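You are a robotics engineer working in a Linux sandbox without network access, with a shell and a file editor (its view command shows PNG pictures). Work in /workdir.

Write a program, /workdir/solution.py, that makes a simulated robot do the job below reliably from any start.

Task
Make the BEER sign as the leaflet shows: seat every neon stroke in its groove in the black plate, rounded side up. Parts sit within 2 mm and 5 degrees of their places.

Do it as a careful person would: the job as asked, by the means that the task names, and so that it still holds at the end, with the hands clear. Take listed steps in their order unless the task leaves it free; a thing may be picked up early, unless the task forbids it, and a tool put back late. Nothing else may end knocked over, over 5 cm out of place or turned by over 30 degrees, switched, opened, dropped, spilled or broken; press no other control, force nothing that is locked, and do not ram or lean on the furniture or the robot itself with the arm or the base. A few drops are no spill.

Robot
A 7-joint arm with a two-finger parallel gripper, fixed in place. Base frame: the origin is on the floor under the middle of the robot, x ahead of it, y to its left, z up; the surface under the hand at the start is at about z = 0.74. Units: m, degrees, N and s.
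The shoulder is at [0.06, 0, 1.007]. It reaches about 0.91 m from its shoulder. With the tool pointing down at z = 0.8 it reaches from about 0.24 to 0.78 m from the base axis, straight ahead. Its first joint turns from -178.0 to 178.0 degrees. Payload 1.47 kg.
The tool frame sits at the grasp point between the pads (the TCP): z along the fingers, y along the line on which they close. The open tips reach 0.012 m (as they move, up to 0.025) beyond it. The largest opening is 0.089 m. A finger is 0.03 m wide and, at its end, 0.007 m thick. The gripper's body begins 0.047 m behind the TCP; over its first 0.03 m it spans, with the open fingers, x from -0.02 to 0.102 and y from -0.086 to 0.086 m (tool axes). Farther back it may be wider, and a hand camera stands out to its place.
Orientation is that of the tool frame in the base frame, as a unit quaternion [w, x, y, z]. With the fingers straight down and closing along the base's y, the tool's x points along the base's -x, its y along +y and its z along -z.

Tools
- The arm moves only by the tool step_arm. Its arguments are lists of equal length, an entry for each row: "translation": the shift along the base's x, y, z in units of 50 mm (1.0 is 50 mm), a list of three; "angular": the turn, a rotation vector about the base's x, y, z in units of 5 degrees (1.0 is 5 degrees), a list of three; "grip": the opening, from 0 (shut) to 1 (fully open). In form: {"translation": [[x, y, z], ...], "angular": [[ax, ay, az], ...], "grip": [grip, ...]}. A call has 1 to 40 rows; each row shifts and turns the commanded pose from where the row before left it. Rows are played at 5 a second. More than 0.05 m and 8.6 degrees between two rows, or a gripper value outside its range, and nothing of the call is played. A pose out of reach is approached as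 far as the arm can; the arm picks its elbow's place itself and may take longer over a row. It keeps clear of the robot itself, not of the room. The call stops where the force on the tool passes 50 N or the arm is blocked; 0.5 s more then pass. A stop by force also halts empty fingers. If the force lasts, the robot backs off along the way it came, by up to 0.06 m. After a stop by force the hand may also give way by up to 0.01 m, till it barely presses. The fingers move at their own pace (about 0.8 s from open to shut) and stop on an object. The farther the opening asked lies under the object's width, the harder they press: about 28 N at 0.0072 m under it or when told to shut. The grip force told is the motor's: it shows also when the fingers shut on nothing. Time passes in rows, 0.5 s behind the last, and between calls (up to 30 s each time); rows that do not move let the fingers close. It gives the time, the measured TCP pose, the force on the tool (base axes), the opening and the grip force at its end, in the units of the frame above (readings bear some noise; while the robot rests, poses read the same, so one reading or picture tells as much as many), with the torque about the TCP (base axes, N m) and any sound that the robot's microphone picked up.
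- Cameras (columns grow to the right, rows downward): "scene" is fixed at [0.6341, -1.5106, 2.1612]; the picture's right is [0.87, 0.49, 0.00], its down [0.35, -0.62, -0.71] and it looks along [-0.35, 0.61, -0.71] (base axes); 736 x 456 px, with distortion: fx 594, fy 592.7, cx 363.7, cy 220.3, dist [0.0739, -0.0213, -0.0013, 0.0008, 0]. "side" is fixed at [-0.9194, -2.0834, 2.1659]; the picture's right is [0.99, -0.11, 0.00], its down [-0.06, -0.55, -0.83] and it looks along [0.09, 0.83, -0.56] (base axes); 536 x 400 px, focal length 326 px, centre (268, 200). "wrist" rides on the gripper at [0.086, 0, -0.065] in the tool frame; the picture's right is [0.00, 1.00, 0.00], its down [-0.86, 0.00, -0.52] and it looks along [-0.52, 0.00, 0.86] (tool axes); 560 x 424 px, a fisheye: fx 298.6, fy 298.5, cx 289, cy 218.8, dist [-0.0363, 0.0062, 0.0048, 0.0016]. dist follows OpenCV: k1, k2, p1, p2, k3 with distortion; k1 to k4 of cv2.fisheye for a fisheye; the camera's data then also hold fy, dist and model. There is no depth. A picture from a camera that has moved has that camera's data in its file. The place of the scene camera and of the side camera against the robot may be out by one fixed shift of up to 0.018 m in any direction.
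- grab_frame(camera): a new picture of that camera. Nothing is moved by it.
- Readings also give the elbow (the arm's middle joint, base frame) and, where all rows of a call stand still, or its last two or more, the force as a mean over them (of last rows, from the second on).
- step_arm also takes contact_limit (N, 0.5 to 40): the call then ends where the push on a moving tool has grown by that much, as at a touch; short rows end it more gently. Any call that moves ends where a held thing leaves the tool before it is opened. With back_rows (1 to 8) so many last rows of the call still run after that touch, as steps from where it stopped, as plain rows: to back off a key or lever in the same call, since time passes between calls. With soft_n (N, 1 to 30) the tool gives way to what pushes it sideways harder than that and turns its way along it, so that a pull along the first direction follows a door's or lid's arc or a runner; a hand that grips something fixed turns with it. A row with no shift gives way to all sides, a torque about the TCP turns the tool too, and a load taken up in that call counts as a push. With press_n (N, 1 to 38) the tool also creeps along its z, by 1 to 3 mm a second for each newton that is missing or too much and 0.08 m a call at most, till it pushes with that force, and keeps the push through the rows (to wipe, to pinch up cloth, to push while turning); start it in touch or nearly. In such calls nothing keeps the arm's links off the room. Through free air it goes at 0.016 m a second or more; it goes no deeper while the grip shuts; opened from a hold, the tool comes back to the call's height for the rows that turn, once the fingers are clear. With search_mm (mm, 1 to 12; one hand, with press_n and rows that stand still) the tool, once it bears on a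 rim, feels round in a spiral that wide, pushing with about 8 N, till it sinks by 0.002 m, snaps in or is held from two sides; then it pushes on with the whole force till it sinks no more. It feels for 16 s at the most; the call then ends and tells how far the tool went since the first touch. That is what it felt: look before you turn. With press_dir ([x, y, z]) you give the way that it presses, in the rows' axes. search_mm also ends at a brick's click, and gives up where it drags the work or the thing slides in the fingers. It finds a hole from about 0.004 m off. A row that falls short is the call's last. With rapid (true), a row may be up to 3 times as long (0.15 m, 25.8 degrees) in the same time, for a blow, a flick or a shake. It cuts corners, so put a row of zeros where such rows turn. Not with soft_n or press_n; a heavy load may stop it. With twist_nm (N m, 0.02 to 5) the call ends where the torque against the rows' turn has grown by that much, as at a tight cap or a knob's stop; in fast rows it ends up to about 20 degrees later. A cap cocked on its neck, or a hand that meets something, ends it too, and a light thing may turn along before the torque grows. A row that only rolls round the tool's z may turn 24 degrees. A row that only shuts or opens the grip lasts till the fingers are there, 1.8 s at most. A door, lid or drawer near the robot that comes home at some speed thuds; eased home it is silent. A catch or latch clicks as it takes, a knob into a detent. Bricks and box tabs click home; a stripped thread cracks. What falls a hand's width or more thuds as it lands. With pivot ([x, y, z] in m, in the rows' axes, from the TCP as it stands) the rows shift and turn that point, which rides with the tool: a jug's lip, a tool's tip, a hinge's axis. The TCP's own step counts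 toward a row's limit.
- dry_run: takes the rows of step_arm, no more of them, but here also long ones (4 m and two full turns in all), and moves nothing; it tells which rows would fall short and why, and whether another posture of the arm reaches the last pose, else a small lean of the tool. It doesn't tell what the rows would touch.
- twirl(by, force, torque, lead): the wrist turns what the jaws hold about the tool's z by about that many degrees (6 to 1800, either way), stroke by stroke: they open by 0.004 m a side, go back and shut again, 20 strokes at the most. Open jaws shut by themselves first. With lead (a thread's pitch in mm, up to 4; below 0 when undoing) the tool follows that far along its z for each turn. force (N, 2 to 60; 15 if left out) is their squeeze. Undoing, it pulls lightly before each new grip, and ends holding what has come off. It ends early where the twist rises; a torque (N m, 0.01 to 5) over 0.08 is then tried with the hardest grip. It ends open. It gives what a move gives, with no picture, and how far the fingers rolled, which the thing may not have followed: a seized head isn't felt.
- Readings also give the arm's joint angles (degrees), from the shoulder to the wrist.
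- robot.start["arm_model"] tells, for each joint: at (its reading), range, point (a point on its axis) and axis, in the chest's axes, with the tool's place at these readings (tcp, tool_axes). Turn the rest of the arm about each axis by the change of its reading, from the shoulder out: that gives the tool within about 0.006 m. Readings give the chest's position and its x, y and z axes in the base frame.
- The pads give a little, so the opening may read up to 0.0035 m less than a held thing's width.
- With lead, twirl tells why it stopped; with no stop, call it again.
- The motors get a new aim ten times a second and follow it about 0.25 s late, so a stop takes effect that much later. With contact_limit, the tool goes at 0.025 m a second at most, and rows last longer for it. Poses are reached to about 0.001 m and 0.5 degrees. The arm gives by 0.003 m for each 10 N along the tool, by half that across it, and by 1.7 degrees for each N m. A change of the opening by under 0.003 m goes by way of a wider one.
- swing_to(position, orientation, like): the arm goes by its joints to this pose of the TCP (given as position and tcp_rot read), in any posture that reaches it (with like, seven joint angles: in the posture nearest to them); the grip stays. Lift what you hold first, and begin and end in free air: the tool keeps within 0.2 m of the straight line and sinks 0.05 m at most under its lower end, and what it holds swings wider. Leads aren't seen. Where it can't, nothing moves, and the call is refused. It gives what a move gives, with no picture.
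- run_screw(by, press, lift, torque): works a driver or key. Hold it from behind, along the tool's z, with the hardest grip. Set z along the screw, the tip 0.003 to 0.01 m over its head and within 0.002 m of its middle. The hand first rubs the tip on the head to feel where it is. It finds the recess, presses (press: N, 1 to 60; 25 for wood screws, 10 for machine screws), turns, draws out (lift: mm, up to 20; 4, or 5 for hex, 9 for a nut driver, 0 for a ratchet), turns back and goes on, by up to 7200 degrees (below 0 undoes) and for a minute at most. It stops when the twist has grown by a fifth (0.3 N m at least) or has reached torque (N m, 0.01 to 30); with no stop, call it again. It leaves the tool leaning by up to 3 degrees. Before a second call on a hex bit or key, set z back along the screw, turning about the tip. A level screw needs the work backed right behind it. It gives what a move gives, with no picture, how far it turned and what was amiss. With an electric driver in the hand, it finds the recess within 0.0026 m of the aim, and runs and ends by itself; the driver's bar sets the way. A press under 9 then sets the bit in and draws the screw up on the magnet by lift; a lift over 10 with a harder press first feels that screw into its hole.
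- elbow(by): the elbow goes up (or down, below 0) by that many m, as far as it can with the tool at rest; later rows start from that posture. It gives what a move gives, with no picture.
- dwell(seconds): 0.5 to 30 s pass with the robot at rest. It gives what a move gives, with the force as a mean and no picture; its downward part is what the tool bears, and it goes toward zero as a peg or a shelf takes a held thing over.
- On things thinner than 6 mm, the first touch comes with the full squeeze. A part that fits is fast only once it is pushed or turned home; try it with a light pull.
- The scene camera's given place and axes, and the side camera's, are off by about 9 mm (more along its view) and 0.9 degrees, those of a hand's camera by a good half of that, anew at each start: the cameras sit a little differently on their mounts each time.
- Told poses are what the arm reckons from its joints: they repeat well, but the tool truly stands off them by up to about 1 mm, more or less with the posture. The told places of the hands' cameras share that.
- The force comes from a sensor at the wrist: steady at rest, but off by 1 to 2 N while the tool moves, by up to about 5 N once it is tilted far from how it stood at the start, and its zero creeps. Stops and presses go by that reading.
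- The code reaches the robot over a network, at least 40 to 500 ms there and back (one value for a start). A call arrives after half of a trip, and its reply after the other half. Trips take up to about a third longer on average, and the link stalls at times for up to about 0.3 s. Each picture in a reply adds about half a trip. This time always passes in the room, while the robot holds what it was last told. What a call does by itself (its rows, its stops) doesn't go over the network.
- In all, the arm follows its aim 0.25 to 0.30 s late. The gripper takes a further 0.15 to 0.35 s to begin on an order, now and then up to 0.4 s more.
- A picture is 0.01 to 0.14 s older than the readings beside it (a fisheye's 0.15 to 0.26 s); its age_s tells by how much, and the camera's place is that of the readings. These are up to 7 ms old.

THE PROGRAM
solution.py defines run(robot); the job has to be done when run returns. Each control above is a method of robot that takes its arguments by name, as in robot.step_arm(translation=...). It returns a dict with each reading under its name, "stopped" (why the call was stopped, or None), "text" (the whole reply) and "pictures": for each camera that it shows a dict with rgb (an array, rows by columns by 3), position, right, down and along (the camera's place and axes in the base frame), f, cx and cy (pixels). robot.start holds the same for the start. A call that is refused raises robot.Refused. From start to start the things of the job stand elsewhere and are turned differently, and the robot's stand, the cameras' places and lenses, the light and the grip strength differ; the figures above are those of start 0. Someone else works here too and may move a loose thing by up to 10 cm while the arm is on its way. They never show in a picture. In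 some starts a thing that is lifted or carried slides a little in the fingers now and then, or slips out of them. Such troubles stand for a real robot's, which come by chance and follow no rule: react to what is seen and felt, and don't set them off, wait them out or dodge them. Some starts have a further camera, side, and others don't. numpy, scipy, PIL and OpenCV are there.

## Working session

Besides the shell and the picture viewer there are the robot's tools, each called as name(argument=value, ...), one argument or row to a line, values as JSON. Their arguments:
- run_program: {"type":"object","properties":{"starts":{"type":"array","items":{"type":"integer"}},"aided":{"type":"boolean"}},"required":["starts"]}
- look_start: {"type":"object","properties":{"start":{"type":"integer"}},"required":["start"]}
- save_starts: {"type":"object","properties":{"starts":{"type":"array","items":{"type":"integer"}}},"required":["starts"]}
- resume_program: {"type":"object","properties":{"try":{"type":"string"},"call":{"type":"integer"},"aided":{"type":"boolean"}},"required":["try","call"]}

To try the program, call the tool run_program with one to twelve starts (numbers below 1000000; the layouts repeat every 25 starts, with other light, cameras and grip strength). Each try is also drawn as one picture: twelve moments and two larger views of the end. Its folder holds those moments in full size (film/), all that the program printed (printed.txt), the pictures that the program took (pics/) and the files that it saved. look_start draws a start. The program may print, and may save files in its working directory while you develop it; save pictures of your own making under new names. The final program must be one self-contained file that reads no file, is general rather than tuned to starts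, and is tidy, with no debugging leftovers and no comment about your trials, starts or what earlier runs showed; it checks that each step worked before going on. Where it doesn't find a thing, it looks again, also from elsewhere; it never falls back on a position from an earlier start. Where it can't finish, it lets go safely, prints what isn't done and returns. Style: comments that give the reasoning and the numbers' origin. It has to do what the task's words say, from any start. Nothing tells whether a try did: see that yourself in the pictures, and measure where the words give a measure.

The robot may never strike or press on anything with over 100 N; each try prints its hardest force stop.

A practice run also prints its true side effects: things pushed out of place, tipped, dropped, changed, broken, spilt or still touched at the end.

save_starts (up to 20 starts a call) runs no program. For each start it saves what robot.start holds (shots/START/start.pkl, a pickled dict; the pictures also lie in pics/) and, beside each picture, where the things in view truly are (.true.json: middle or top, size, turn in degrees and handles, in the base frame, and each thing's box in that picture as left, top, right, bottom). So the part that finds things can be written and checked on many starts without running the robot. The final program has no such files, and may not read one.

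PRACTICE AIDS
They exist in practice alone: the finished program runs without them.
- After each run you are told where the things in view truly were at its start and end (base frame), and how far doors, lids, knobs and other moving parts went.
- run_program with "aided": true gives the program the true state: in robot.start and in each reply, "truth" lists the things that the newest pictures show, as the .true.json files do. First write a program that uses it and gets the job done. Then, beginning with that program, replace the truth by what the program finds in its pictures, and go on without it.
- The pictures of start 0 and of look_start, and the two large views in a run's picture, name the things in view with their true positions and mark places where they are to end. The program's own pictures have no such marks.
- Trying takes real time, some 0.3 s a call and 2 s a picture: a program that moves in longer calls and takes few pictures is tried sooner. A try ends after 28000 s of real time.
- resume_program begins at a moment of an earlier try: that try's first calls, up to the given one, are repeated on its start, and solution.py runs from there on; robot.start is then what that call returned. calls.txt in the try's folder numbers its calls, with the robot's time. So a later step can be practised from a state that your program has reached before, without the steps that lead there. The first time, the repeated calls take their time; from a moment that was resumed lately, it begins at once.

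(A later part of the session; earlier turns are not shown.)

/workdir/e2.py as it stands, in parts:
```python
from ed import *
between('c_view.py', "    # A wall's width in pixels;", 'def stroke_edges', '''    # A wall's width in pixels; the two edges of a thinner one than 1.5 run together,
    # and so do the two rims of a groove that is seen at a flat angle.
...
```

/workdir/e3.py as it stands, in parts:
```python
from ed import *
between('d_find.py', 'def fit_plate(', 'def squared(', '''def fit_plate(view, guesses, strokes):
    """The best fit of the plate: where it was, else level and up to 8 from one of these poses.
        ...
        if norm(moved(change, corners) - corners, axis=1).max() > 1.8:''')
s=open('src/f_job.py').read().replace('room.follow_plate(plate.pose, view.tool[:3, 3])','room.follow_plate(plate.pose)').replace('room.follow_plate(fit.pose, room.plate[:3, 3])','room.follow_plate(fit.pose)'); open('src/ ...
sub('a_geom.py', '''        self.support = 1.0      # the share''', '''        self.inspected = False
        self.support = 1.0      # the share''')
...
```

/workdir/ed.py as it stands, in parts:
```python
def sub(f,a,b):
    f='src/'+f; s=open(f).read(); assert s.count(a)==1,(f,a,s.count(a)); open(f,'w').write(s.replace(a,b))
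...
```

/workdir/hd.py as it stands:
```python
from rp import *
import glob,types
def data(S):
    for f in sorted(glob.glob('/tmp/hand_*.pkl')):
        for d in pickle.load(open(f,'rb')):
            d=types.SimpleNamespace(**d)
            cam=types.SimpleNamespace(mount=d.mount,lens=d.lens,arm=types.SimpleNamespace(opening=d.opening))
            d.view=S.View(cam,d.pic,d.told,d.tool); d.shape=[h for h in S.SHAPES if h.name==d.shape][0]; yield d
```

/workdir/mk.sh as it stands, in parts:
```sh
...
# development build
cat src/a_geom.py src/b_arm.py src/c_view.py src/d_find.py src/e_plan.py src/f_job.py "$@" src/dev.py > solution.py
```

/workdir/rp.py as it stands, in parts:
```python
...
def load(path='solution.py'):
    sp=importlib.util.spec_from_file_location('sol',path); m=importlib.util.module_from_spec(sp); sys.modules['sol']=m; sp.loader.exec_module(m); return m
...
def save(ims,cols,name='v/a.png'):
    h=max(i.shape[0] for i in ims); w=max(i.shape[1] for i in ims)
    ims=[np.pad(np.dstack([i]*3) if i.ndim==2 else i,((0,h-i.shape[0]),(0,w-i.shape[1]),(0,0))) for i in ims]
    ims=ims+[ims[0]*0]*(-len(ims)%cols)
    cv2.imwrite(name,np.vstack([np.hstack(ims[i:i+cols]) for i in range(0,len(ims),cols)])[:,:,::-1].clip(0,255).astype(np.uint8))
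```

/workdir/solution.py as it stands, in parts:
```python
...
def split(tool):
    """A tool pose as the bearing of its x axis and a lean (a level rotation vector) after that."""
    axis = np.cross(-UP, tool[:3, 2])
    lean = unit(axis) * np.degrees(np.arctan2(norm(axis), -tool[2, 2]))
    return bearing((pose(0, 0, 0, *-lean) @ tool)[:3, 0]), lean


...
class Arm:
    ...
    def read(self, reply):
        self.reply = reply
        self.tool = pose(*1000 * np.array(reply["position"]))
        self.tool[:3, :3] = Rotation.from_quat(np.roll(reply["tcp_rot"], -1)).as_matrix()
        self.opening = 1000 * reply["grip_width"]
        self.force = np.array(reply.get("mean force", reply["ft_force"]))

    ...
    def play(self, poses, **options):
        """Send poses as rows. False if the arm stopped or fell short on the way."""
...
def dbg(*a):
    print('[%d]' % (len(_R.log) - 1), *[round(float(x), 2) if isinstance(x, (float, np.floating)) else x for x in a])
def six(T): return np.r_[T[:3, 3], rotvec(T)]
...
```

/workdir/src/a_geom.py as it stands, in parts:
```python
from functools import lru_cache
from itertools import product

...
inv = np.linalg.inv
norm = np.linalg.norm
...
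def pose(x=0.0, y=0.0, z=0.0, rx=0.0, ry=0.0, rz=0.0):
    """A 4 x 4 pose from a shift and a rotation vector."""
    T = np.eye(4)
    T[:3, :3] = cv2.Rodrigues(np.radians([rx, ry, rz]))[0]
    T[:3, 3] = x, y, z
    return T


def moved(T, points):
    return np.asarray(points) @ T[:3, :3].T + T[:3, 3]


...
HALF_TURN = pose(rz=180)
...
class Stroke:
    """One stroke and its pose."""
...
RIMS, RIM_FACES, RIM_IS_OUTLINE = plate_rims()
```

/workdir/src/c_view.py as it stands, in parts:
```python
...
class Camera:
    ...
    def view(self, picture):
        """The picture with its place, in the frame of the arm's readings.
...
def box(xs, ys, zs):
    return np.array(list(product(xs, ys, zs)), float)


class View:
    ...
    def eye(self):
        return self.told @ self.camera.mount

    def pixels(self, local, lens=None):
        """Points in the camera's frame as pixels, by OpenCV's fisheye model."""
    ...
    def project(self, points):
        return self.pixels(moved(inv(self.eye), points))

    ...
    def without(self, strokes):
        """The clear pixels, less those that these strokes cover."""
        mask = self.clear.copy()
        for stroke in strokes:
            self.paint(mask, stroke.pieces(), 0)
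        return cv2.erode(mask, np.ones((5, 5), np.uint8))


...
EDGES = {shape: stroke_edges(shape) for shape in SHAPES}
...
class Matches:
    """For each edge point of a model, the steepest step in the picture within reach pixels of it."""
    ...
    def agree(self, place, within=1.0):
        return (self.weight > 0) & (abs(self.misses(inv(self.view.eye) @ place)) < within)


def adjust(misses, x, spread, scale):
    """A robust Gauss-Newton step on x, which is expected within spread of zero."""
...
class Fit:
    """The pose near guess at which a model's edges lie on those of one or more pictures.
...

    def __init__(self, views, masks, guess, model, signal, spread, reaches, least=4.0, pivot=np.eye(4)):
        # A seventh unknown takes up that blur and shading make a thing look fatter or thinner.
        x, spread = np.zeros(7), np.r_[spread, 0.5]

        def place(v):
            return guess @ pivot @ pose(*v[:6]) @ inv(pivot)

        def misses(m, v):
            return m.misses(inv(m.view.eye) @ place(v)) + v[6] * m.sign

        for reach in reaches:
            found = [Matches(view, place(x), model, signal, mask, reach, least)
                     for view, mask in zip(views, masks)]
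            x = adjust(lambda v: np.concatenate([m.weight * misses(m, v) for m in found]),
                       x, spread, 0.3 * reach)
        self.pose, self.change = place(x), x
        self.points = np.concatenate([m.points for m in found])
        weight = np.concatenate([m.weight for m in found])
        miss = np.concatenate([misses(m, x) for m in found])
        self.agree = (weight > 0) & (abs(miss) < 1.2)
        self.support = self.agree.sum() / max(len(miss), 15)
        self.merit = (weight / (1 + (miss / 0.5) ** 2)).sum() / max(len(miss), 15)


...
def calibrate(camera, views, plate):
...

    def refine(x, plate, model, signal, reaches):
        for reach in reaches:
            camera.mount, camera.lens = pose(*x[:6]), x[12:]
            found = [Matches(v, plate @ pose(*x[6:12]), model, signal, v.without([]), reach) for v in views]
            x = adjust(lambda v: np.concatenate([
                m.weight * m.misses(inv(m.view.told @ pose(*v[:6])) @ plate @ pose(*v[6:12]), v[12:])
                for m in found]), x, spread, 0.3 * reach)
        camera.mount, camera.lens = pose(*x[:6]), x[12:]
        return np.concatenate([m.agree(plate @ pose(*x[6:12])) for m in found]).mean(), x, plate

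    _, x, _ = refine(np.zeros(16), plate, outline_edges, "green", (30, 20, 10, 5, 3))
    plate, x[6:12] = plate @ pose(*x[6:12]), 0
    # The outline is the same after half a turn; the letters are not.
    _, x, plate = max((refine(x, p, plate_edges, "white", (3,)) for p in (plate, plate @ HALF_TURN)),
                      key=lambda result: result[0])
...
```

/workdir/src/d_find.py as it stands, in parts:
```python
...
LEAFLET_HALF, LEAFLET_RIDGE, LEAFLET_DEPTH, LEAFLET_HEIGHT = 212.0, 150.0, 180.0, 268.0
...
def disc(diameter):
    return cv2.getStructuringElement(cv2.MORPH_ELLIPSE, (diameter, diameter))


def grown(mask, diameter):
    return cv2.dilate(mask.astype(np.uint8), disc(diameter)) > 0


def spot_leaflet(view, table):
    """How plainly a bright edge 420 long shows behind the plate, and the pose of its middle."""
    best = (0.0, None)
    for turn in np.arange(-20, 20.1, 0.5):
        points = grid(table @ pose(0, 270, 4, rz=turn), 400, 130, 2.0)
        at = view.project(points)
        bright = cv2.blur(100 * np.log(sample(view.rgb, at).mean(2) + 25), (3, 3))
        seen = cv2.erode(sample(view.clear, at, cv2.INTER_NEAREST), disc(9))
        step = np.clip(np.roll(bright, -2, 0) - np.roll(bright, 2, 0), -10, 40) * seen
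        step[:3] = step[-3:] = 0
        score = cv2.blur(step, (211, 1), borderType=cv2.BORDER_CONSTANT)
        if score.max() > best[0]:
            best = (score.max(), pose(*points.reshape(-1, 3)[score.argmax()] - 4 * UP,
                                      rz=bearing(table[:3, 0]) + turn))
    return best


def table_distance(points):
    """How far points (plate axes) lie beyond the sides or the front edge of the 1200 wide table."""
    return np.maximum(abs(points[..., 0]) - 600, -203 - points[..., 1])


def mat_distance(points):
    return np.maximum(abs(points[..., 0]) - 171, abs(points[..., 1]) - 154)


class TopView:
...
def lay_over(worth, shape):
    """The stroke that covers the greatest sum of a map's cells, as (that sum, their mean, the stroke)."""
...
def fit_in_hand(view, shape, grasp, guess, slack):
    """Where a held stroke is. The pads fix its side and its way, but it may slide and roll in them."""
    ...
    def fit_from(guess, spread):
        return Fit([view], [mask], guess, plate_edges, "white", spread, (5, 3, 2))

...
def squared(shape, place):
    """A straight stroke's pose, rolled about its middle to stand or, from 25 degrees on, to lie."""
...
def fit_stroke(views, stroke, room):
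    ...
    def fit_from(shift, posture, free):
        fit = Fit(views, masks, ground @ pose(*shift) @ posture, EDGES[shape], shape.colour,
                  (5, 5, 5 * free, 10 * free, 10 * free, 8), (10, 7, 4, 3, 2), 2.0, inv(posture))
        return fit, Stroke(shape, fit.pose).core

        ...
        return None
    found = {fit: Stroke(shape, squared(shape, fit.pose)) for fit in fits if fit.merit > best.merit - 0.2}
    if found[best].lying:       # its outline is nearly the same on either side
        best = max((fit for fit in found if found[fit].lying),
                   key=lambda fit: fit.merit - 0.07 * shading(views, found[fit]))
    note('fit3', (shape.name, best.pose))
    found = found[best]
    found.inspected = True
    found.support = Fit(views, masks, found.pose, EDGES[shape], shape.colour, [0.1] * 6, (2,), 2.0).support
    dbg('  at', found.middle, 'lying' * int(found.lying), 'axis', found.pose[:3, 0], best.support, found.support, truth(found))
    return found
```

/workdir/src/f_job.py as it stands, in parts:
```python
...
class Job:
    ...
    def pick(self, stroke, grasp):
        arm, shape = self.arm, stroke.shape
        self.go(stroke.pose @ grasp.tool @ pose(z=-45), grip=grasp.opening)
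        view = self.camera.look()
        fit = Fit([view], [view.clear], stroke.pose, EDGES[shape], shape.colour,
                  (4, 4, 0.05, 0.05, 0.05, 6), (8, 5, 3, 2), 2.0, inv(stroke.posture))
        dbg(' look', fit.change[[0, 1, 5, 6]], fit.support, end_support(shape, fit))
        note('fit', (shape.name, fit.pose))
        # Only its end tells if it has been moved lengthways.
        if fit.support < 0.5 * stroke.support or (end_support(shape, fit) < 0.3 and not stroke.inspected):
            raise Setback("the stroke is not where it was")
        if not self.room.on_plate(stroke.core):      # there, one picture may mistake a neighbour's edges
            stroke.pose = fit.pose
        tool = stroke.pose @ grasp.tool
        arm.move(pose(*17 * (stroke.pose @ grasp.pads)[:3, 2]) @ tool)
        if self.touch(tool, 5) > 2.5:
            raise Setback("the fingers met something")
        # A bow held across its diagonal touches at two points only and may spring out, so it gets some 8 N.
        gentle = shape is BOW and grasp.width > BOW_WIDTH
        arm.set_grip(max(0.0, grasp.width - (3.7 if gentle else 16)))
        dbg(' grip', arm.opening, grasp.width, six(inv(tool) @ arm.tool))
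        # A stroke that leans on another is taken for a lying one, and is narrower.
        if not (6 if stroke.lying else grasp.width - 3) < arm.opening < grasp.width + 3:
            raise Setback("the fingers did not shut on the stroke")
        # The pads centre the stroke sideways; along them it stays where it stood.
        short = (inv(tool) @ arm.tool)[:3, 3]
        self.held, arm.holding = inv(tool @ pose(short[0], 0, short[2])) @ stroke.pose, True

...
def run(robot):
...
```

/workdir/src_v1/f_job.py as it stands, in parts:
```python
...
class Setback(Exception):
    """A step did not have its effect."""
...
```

```bash
cd /workdir && cat > t30.py <<'E'
from hd import *
S=load(); ims=[]
want={('031_start14',214),('031_start14',218),('031_start61',282),('031_start61',286),('031_start62',255),('031_start62',259),('031_start50',531),('031_start50',535)}
for d in data(S):
    if (d.run,d.call) in want:
        f=S.fit_in_hand(d.view,d.shape,types.SimpleNamespace(pads=d.pads),d.guess,d.slack); z=2.5
        im=cv2.resize(d.pic['rgb'],None,fx=z,fy=z,interpolation=cv2.INTER_CUBIC)
        q=d.view.project(S.moved(f.pose,f.points))
        for (a,b),ok in zip(((q+.5)*z-.5).round().astype(int),f.agree): cv2.circle(im,(a,b),1,(0,255,0) if ok else (255,0,0),-1)
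        y=int(max(q[:,1].min()-30,0)*z); x=int((q[:,0].mean()-75)*z); im=im[y:y+400,x:x+375].copy(); cv2.putText(im,f'{d.run[-2:]} {d.call}',(2,14),0,.5,(255,255,0)); ims.append(im)
save(ims,4)
E
python3 t30.py; ./lg 031_start61 275 305; ./lg 031_start14 200 230
```

```text
[276] look [1.03 0.72 2.49 0.03] 0.92 0.69
[279] grip 8.0 8.0 [-1.02 -0.54 -0.27 -0.13 -0.12 -0.35]
[282] hand [-1.63 -0.2 0.25 -0.03] 0.75 0.67 plate 0.96
[286] rest 0.26 2.9 [-2.43 -0.04 -0] 0.55 0.38 plate [-0.16 -0.02 0.05 -0.02] 0.97
[290] push [0 0.2 -0] 4.4 [-3 -2 7]
[291] wiggle [0 0.7 0.7] 4.4 [-2 0 7]
[296] rest -0.02 2.5 [2.19 0.01 -0.01] 0.54 0.0 plate [-0.09 -0.03 0.07 -0.03] 0.97
[300] push [-0.5 0.1 0.2] 2.1 [0 0 0]
[301] home [-0.5 0.4 0.4] -0.2 [-2 -2 8]
[201] press [-0.42]
[204] press [-0.51]
[204] bow of the R takes bow at [-337 120 8] cost 0.0 lean [0 0] w 43.0
[204] !! wound up [70.8, 9.2, -63.0, 144.4, 15.8, 31.9, 84.9]
[208] look [-1.34 0.49 1.83 0.08] 0.91 0.53
[211] grip 43.2 43.0 [-0.24 0.82 0.11 -0.2 -0.07 -0.09]
[214] hand [-4.44 -0.08 0 1.57] 0.49 0.18 plate 0.96
[218] rest 1.71 2.6 [5.04 -0.17 -1.74] 0.88 0.67 plate [0.28 0.11 0.23 -0.03] 0.97
[221] push [-0.2 0.1 0.1] 1.7 [0 0 -0]
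[222] home [0 0 0] 0.2 [-2 2 6]
[228] press [-0.3]
```

View /workdir/v/a.png

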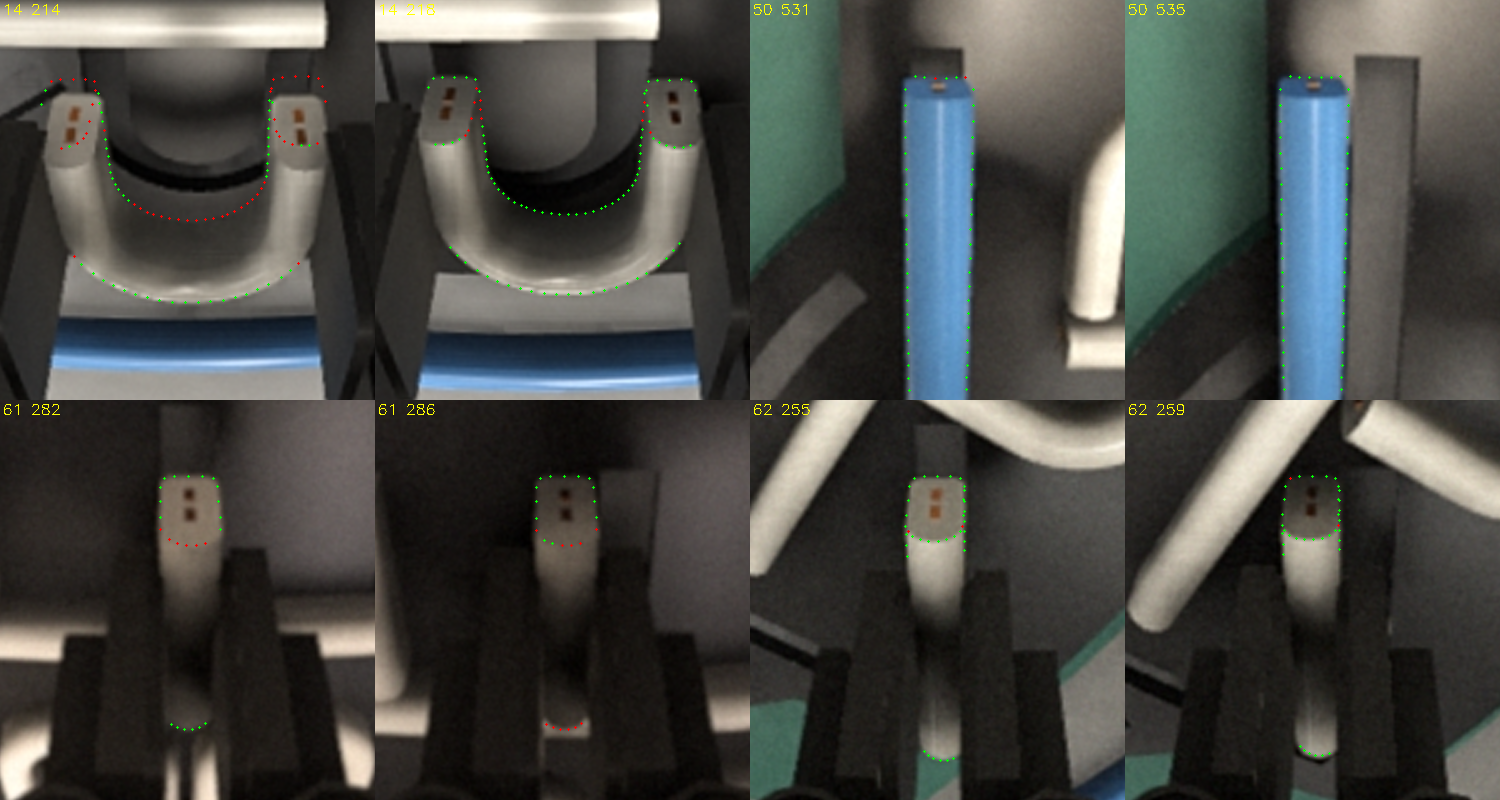

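```bash
cd /workdir && cp -r src src_v4 && cat > mkfinal.py <<'E'
"""the clean build"""
import re
s=''.join(open(f'src/{n}.py').read().strip('\n')+'\n\n\n' for n in 'a_geom b_arm c_view d_find e_plan f_job'.split())
L=[l for l in s.rstrip('\n').split('\n') if not re.match(r'\s*(dbg|note)\(',l) and not l.endswith('# dbg')]
open('solution.py','w').write('\n'.join(L)+'\n')
E
cat > /tmp/e.py <<'E'
from ed import *
sub('a_geom.py','from functools import lru_cache\n','''"""Make the BEER sign: seat the 18 neon strokes in the grooves of the black plate.

All seeing is done with the wrist camera, as the fixed ones are too far off for grooves that leave
0.3 mm of play.

1. Find the plate. Its known outline and grooves also give the camera's true place on the hand.
2. Join pictures of the whole table into a map, and find the leaflet and the loose strokes in it.
3. Groove by groove, in the leaflet's order: look at the stroke again, pick it up, stand it on the
   plate beside its groove, measure the one against the other, push it in, and press it home with
   the fingertips, which also feels whether it is down.
4. A step that fails raises a Setback. The hand then lets go and the table is mapped anew. A stroke
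   that has fallen is stood up again, and felt for its round side before it is used.
5. Look over the finished sign from above, which leaves the hand clear of it.

Lengths are in mm, angles in degrees and forces in N. Poses are 4 x 4 matrices, in the base frame
unless said otherwise.
"""

from functools import lru_cache
''')
sub('c_view.py','self.pose, self.change = place(x), x','self.pose = place(x)')
sub('f_job.py',"dbg(' look', fit.change[[0, 1, 5, 6]],","dbg(' look', six(inv(stroke.pose) @ fit.pose)[[0, 1, 5]],")
E
PYTHONPATH=. python3 /tmp/e.py; python3 mkfinal.py; wc -l solution.py; python3 -m pyflakes solution.py; awk 'length>110' solution.py | wc -l;  awk 'length>100' solution.py | wc -l; awk 'length>110 {print NR": "$0}' solution.py
```

```text
1802 solution.py
33
115
414:         told[:3, :3] = Rotation.from_matrix(np.c_[picture["right"], picture["down"], picture["along"]]).as_matrix()
541:             parts.append((points[use], tangents[use], np.tile(outward, (use.sum(), 1)), -1.0 * skin_shows[use]))
749:         self.bare = (np.minimum(mat_distance(self.local), self.off_plate) > 10) & (table_distance(self.local) < -12)
793:         hubs = cv2.connectedComponentsWithStats(cv2.erode(dark.astype(np.uint8), disc(27), borderValue=0))[3][1:]
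867:         mean = cv2.filter2D(np.float32(worth + 1), -1, pattern / pattern.sum(), borderType=cv2.BORDER_CONSTANT) - 1
918:                  for guess in guesses for shift in box((0, 4, -4), (0, 4, -4), (0,))), key=lambda fit: fit.support)
936:     """How far a lying stroke's flank near the foot differs from the rest: by 1.5 %, or 4 if that is the round side."""
1019:     return box(span(-FINGER_HALF, FINGER_HALF, 4), np.r_[across, -across], tip_depth(width) - np.array([0, 8, 16]))
1060:     offsets = {UPRIGHT: (0, 14, -14, 27, -27), LEG: (0, -7, -14), BAR: (-3, -9, 1), LINE: (50, 65, 80, 25, 0, -30)}
1070:     """All ways to hold a stroke, the best first. Leaning adds reach; high tips and little play need less room."""
1082:         ways += [Grasp(site, width, cost, tips=tips, play=4.0) for tips in ((2, 4) if lying else (2, 7, 10, 12.5))]
1086:         ways += [Grasp(pose(-11, BOW_RADIUS * side), WIDTH, 1, True, -22, tips=TIP_HEIGHT - 0.3) for side in (-1, 1)]
1137:         ground = np.where(plate_distance(moved(inv(self.plate), points)) < 1, PLATE_TOP, 2 * (mat_distance(local) < 0))
1195:                    key=lambda p: min(gap(moved(p, fingers)), 10) + 3 * min(gap(Stroke(stroke.shape, p).core), 8))
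1212:                 seat = self.brink_for(stroke.shape, grasp, gap) if stroke.lying else self.seat_for(groove, grasp, gap)
1222:         spots = spots[np.argsort(norm(spots - stroke.middle, axis=1) + 1.5 * norm(spots - self.plate[:3, 3], axis=1))]
1228:                     there = Stroke(stroke.shape, pose(*spot, rz=bearing(stroke.pose[:3, 0]) + turn) @ stroke.posture)
1229:                     if (self.is_bare(moved(there.pose, own), gap, margin) and self.allows(there.pose @ inv(held), opening)
1235:         """How the shut fingers can push a stroke lengthways into the open: (start, end, its new pose); or None."""
1243:             fingers, core = (np.vstack(points + shifts) for points in (moved(start, finger_points(0, 0)), stroke.core))
1244:             end, there = pose(*(length + 10) * frame[:3, 0]) @ start, pose(*length * frame[:3, 0]) @ stroke.pose
1246:             if (gap(fingers) > 1.5 and self.headroom(fingers) > 0.3 and gap(core) > 0 and self.headroom(core) > -3
1253:         """(grasp, frame on the ground, pose) for standing a bow on the ends of its legs, at the frame's origin.
1258:         ways = (Grasp(pose(x=1.2), BOW_WIDTH, 0, pitch=22), Grasp(pose(x=-5.3, rz=180), BOW_WIDTH, 0, pitch=-58))
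1268:         return next(g for g in [groove, *GROOVES] if g.shape is stroke.shape and self.seated.get(g, stroke) is stroke)
1276:         strokes = [s for s in self.loose if self.on_plate(s.core)] or [s for s in self.loose if s.shape is groove.shape]
1294:         tools = [pose(*(point + tip_depth(0) * UP), rz=way + turn) @ FINGERS_DOWN for turn in (0, 180, 90, -90)]
1322:         """A tool pose that shows a point clear of the fingers, at about this slant from straight down; or None."""
1510:             if stroke.shape in missing and (self.surveys or match < GOOD_MATCH or room.headroom(stroke.core) < 3):
1622:         """Tip a stroke that stands upside down: a straight one on to its side, a bow by way of its ends on to its foot."""
1632:         start = self.room.fingertips_on(moved(frame, [FINGER_HALF + 6, 0, tips]), bearing(frame[:3, 1]), self.arm.aim)
1639:         """Come down to goal until the stroke's ends lie true: the joints' friction leaves up to 1 each time."""
1683:             arm.push(*[raised(goal @ pads @ shift @ inv(pads), top - k / 6) for k, shift in enumerate(shifts)], step=1.5)
python3.13: No module named pyflakes
```

```bash
cd /workdir && cp solution.py /tmp/before_tidy.py && cp -r src /tmp/src_before && for f in a_geom b_arm c_view d_find; do awk -v f=$f 'length>100 && !/dbg\(/ {print f":"NR": "substr($0,1,60)}' src/$f.py; done; python3 -c "import black" ; python3 -c "import pycodestyle"; which ruff pylint flake8
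```

```text
b_arm:109:         """Aim at each goal in turn, then rest for so many r
b_arm:130:         if self.opening < opening - 2 or (self.opening > ope
c_view:24:         told[:3, :3] = Rotation.from_matrix(np.c_[picture["r
c_view:57:         scale = angle * (1 + a2 * (k[0] + dk / 100 + a2 * (k
c_view:102:     x, y = np.meshgrid(np.arange(-half_x, half_x + 1e-6, cel
c_view:123:     steep = (RIM_IS_OUTLINE | (abs(facing) < 1.2 * eye[2])) 
c_view:143:         parts = [(one, along[stations], one - other, falls),
c_view:149:             # A cut face is duller than the skin, but may be
c_view:151:             parts.append((points[use], tangents[use], np.til
c_view:169:     """For each edge point of a model, the steepest step in 
c_view:196:         shift = offsets[inside] + 0.25 * (before - after) / 
c_view:202:         return ((self.view.pixels(moved(local, self.points),
c_view:228:     def __init__(self, views, masks, guess, model, signal, s
c_view:267:         score = cv2.filter2D(green, -1, pattern / (pattern >
c_view:288:             found = [Matches(v, plate @ pose(*x[6:12]), mode
c_view:290:                 m.weight * m.misses(inv(m.view.told @ pose(*
c_view:298:     _, x, plate = max((refine(x, p, plate_edges, "white", (3
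d_find:58:         self.bare = (np.minimum(mat_distance(self.local), se
d_find:79:         for reel in self.reels:     # its strip looks like s
d_find:90:         share, sides = min(1.0, 0.9 * eye[2] / LEAFLET_HEIGH
d_find:98:         """The middles of the reels of spare strip at the ba
d_find:102:         hubs = cv2.connectedComponentsWithStats(cv2.erode(da
d_find:113:             table = (cv2.blur(bright * lit, (81, 81)) + 0.01
d_find:115:         ground = cv2.morphologyEx(np.where(grown(~grey, 11),
d_find:119:             rises[colour] = cv2.morphologyEx(signal.clip(0) 
d_find:142:             fresh = cv2.morphologyEx((self.masks[colour] & ~
d_find:154:                     _, match, stroke = max((lay_over(worth, 
d_find:155:                     # A stroke that rests on another shows s
d_find:160:                     found.append(((1 + match) * np.percentil
d_find:163:         return [f[1:] for f in sorted(found, key=lambda f: -
d_find:167:     """The stroke that covers the greatest sum of a map's ce
d_find:169:     outline = np.r_[centre + 2.3 * left, (centre - 2.3 * lef
d_find:177:         mean = cv2.filter2D(np.float32(worth + 1), -1, patte
d_find:202:     """Where a held stroke is. The pads fix its side and its
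d_find:224:     best = fit_from(guesses[0], (1, 1, 0.3, 0.05, 0.05, 0.1)
d_find:228:                  for guess in guesses for shift in box((0, 4
d_find:246:     """How far a lying stroke's flank near the foot differs 
d_find:257:     """The stroke near this one, however it has come to rest
d_find:265:     tumbles[:, [0, 1, 3, 4, 5]] *= np.linspace(0, 1, len(tum
d_find:273:     # Flat on the table, the mat or the plate. That needs th
d_find:290:     found = {fit: Stroke(shape, squared(shape, fit.pose)) fo
d_find:297:     found.support = Fit(views, masks, found.pose, EDGES[shapTraceback (most recent call last):
  File "<string>", line 1, in <module>
    import black
ModuleNotFoundError: No module named 'black'
Traceback (most recent call last):
  File "<string>", line 1, in <module>
    import pycodestyle
ModuleNotFoundError: No module named 'pycodestyle'
which: no ruff in (/usr/local/sbin:/usr/local/bin:/usr/sbin:/usr/bin:/sbin:/bin)
which: no pylint in (/usr/local/sbin:/usr/local/bin:/usr/sbin:/usr/bin:/sbin:/bin)
which: no flake8 in (/usr/local/sbin:/usr/local/bin:/usr/sbin:/usr/bin:/sbin:/bin)
```

```bash
cd /workdir && cat > /tmp/e.py <<'E'
def lines(f, d):
    L=open('src/'+f).read().split('\n')
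    for k in sorted(d,reverse=True):
        n,t=(d[k] if isinstance(d[k],tuple) else (1,d[k])); L[k-1:k-1+n]=t.strip('\n').split('\n')
    open('src/'+f,'w').write('\n'.join(L))
lines('b_arm.py',{109:'''
        """Aim at each goal in turn, then rest for some rows. In touch, 1 of miss makes 3 N."""
''',130:'''
        pressing = self.reply["grasp_force"] >= 3
        if self.opening < opening - 2 or (self.opening > opening + 2 and not pressing):
'''})
lines('c_view.py',{24:'''
        axes = np.c_[picture["right"], picture["down"], picture["along"]]
        told[:3, :3] = Rotation.from_matrix(axes).as_matrix()
''',57:'''
        stretch = 1 + a2 * (k[0] + dk / 100 + a2 * (k[1] + a2 * (k[2] + a2 * k[3])))
        scale = angle * stretch / radius
''',102:'''
    x, y = np.meshgrid(*(np.arange(-half, half + 1e-6, cell) for half in (half_x, half_y)))
''',123:'''
    near = norm(sight[:, :2], axis=1) < 2.2 * eye[2]
    steep = near & (RIM_IS_OUTLINE | (abs(facing) < 1.2 * eye[2]))
''',143:'''
        parts = [(a, along[stations], a - b, falls) for a, b in ((one, other), (other, one))]
''',149:'''
            # A cut face is duller than the skin, but may be lighter or darker than the ground.
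''',151:'''
            across = np.tile(outward, (use.sum(), 1))
            parts.append((points[use], tangents[use], across, -1.0 * skin_shows[use]))
''',169:'''
    """For each edge point of a model, the picture's steepest step within reach pixels of it."""
''',196:'''
        bend = np.minimum(before - 2 * peak + after, -1e-6)     # of a parabola through the three
        shift = offsets[inside] + 0.25 * (before - after) / bend
''',202:'''
        at = self.view.pixels(moved(local, self.points), lens)
        return ((at - self.found) * self.normal).sum(1)
''',228:'''
    def __init__(self, views, masks, guess, model, signal, spread, reaches,
                 least=4.0, pivot=np.eye(4)):
''',267:'''
        pattern /= (pattern > 0).sum()
        score = cv2.filter2D(green, -1, pattern, borderType=cv2.BORDER_CONSTANT)
''',285:(9,'''
    def refine(x, plate, model, signal, reaches):
        def misses(m, v):
            return m.misses(inv(m.view.told @ pose(*v[:6])) @ plate @ pose(*v[6:12]), v[12:])

        for reach in reaches:
            camera.mount, camera.lens = pose(*x[:6]), x[12:]
            found = [Matches(view, plate @ pose(*x[6:12]), model, signal, view.without([]), reach)
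                     for view in views]
            x = adjust(lambda v: np.concatenate([m.weight * misses(m, v) for m in found]),
                       x, spread, 0.3 * reach)
        camera.mount, camera.lens = pose(*x[:6]), x[12:]
        return np.concatenate([m.agree(plate @ pose(*x[6:12])) for m in found]).mean(), x, plate
'''),298:(2,'''
    both = [refine(x, turned, plate_edges, "white", (3,)) for turned in (plate, plate @ HALF_TURN)]
    _, x, plate = max(both, key=lambda result: result[0])
''')})
lines('d_find.py',{58:'''
        self.bare = ((np.minimum(mat_distance(self.local), self.off_plate) > 10)
                     & (table_distance(self.local) < -12))
''',79:'''
        for reel in self.reels:     # its strip looks like strokes; nothing behind it is in reach
''',90:'''
        share = min(1.0, 0.9 * eye[2] / LEAFLET_HEIGHT)     # what is lower than the eye
        sides = (-LEAFLET_HALF - 3, LEAFLET_HALF + 3)
''',98:'''
        """The middles of the reels of spare strip at the back, by their dark hubs, 45 across."""
''',102:'''
        cores = cv2.erode(dark.astype(np.uint8), disc(27), borderValue=0)
        hubs = cv2.connectedComponentsWithStats(cores)[3][1:]
''',113:'''
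            table = ((cv2.blur(bright * lit, (81, 81)) + 0.01 * table)
                     / (cv2.blur(lit, (81, 81)) + 0.01))
''',115:'''
        ground = opened(np.where(grown(~grey, 11), table, bright), 27)
''',119:'''
            signal = signal.clip(0) / 3.5
            rises[colour] = (signal - opened(signal, 27)) * self.valid
''',142:'''
            fresh = opened((self.masks[colour] & ~taken).astype(np.uint8), 3)
''',154:'''
                    guesses = [lay_over(worth, shape) for shape in kinds]
                    _, match, stroke = max(guesses, key=lambda guess: guess[0])
''',155:'''
                    # A stroke that rests on another shows smeared, so each patch gets one guess.
''',160:'''
                    likelihood = (1 + match) * np.percentile(self.rises[colour][cells], 75)
                    if likelihood > 12:     # a smeared stroke has 18, a plain one over 50
                        found.append((likelihood, match, stroke))
''',163:'''
        return [(match, stroke) for _, match, stroke in sorted(found, key=lambda f: -f[0])]
''',167:'''
    """The stroke that covers the most worth in a map, as (the sum, the mean, the stroke)."""
''',169:'''
    half = 2.3 * left       # the bright middle, without the dim edges
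    outline = np.r_[centre + half, (centre - half)[::-1]] - shape.middle
''',177:'''
        mean = cv2.filter2D(np.float32(worth + 1), -1, pattern / pattern.sum(),
                            borderType=cv2.BORDER_CONSTANT) - 1
''',202:'''
    """Where a held stroke is. The pads fix its side and its way, but it may slide and roll."""
''',224:'''
    best = fit_from(guesses[0], (1, 1, 0.3, 0.05, 0.05, 0.1))      # the arm's readings err so much
''',227:(2,'''
    shifts = box((0, 4, -4), (0, 4, -4), (0,))
    other = max((fit_from(guess @ pose(*shift), (2, 2, 0.3, 0.1, 0.1, 0.7))
                 for guess in guesses for shift in shifts), key=lambda fit: fit.support)
'''),246:(2,'''
    """How far a lying stroke's flank near its foot differs from the rest in brightness.

    That is by 1.5 % if the foot is truly on that side, and by 4 % if the round top is.
    """
    heights, lengths = np.arange(2, 11.6, 0.5), np.linspace(-0.4, 0.4, 20) * stroke.shape.length
'''),257:'''
    """The stroke near this one, however it has come to rest, from several pictures; or None."""
''',265:'''
    growth = np.linspace(0, 1, len(tumbles))[:, None] ** 0.5
    tumbles[:, [0, 1, 3, 4, 5]] *= growth * [14, 14, 25, tilt, tilt]
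''',273:'''
    # Flat on the table, the mat or the plate. Three unknowns fewer are worth a little merit.
''',290:'''
    found = {fit: Stroke(shape, squared(shape, fit.pose))
             for fit in fits if fit.merit > best.merit - 0.2}
''',297:'''
    found.support = Fit(views, masks, found.pose, EDGES[shape], shape.colour,
                        [0.1] * 6, (2,), 2.0).support
'''})
from ed import *
sub('d_find.py','''def spot_leaflet(''','''def opened(image, diameter):
    return cv2.morphologyEx(image, cv2.MORPH_OPEN, disc(diameter))


def spot_leaflet(''')
E
PYTHONPATH=. python3 /tmp/e.py; sed -n '/^def calibrate/,$p' src/c_view.py
```

```text
def calibrate(camera, views, plate):
    """Fit the camera's mount and lens and the plate's pose to pictures from several sides."""
    # The mount is told to within some 5 mm and half a degree; the plate lies level.
    spread = np.r_[6, 6, 6, 1, 1, 1, 20, 20, 4, 0.1, 0.1, 5, 1, 1, 1, 0.2]

    def refine(x, plate, model, signal, reaches):
        def misses(m, v):
            return m.misses(inv(m.view.told @ pose(*v[:6])) @ plate @ pose(*v[6:12]), v[12:])

        for reach in reaches:
            camera.mount, camera.lens = pose(*x[:6]), x[12:]
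            found = [Matches(view, plate @ pose(*x[6:12]), model, signal, view.without([]), reach)
                     for view in views]
            x = adjust(lambda v: np.concatenate([m.weight * misses(m, v) for m in found]),
                       x, spread, 0.3 * reach)
        camera.mount, camera.lens = pose(*x[:6]), x[12:]
        return np.concatenate([m.agree(plate @ pose(*x[6:12])) for m in found]).mean(), x, plate

    _, x, _ = refine(np.zeros(16), plate, outline_edges, "green", (30, 20, 10, 5, 3))
    plate, x[6:12] = plate @ pose(*x[6:12]), 0
    # The outline is the same after half a turn; the letters are not.
    both = [refine(x, turned, plate_edges, "white", (3,)) for turned in (plate, plate @ HALF_TURN)]
    _, x, plate = max(both, key=lambda result: result[0])
    support, x, plate = refine(x, plate, plate_edges, "white", (2.5, 2, 1.5))
    return plate @ pose(*x[6:12]), support
```

```bash
cd /workdir && for f in e_plan f_job; do awk -v f=$f 'length>100 && !/dbg/ {print substr(f,1,1)NR": "substr($0,match($0,/[^ ]/),44)}' src/$f.py; done
```

```text
e11: # Frames on the plate's edge, y outwards, wh
e13: + [pose(rz=turn + more) @ pose(y=143) for mo
e22: """The hand above the fingers, in the tool f
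e24: (opening / 2 + 22, (-18,)), (opening / 2 + 4
e33: return box(span(-FINGER_HALF, FINGER_HALF, 4
e47: tips += abs(np.sin(np.radians([pitch, roll])
e56: To be seated, a stroke must show a cut end t
e64: for angle, cost in ((41.5, 5), (53, 8)):    
e67: sites.append((frame @ pose(*(corner + bend) 
e71: return [(pose(y=-ARC_RADIUS, rz=np.degrees(-
e74: offsets = {UPRIGHT: (0, 14, -14, 27, -27), L
e84: """All ways to hold a stroke, the best first
e88: sites = [(inv(LYING) @ site, max(width, HEIG
e96: ways += [Grasp(site, width, cost, tips=tips,
e98: # No finger fits between the two bows of the
e100: ways += [Grasp(pose(-11, BOW_RADIUS * side),
e105: """The change of pose of a stroke that slide
e122: self.leaflet = self.table @ pose(y=160)     
e152: ground = np.where(plate_distance(moved(inv(s
e194: """Where to lay a stroke that is to be stood
e196: lying, standing = Stroke(shape, pose(y=-3) @
e208: gap, fingers = self.others(stroke), moved(gr
e210: key=lambda p: min(gap(moved(p, fingers)), 10
e213: """(cost, grasp, seat) for a stroke, or None
e227: seat = self.brink_for(stroke.shape, grasp, g
e235: """A bare place on the table to set a held s
e237: spots = spots[np.argsort(norm(spots - stroke
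e239: own = np.r_[stroke.shape.line[::8], moved(in
e243: there = Stroke(stroke.shape, pose(*spot, rz=
e244: if (self.is_bare(moved(there.pose, own), gap
e250: """How the shut fingers can push a stroke le
e258: fingers, core = (np.vstack(points + shifts) 
e259: end, there = pose(*(length + 10) * frame[:3,
e261: if (gap(fingers) > 1.5 and self.headroom(fin
e268: """(grasp, frame on the ground, pose) for st
e273: ways = (Grasp(pose(x=1.2), BOW_WIDTH, 0, pit
e275: frame = bow.pose @ pose(rz=turn) @ pose(x=26
e277: if all(self.allows(p @ grasp.tool, grasp.ope
e283: return next(g for g in [groove, *GROOVES] if
e286: """The next step towards filling a groove: (
e291: strokes = [s for s in self.loose if self.on_
e298: # It is hemmed in. If it can't be pushed cle
e301: gaps = {other: cKDTree(other.core).query(str
e309: tools = [pose(*(point + tip_depth(0) * UP), 
e310: along, across = ([tool for tool in part if s
e324: spots = spots[np.argsort(norm(spots - arm.ai
e331: stops = [stop @ pose(rz=np.clip(twist(stop),
e333: best = max(best, (room_on([arm.aim] + stops 
e337: """A tool pose that shows a point clear of t
f27: """To goal, round the leaflet; two rows of r
f78: """Rough poses of the plate: from the start'
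f102: (90, 0, 220, 25), (110, 40, 130, 0), (60, 11
f103: arm.move(camera_over(middle + out * heading(
f111: # Pictures from above leave the height open 
f114: tool = Room(plate).fingertips_on(moved(plate
f176: aside = (0, 45, -45)[self.surveys % 3]      
f188: if stroke.shape in missing and (self.surveys
f207: if fit.support < 0.5 * stroke.support or (en
f209: if not self.room.on_plate(stroke.core):     
f215: # A bow held across its diagonal touches at 
f230: arm.move(raised(arm.aim, max(height - Stroke
f308: """Tip a stroke that stands upside down: a s
f309: frame, tips, fallen = stroke.pose @ pose(y=W
f318: start = self.room.fingertips_on(moved(frame,
f325: """Come down to goal until the stroke's ends
f343: if self.over(rest) > 4:     # it stands on s
f373: shifts = [pose(x=2), pose(x=-2), pose(y=1.5)
f375: arm.push(*[raised(goal @ pads @ shift @ inv(
f384: """Carry the held stroke to its seat and lea
f411: """Press a stroke home with the shut fingert
f423: # A seated stroke feels some 0.4 low, give o
f470: while groove := next((g for g in GROOVES if 
f487: views = [view for x in (-80, 80) for view in
```

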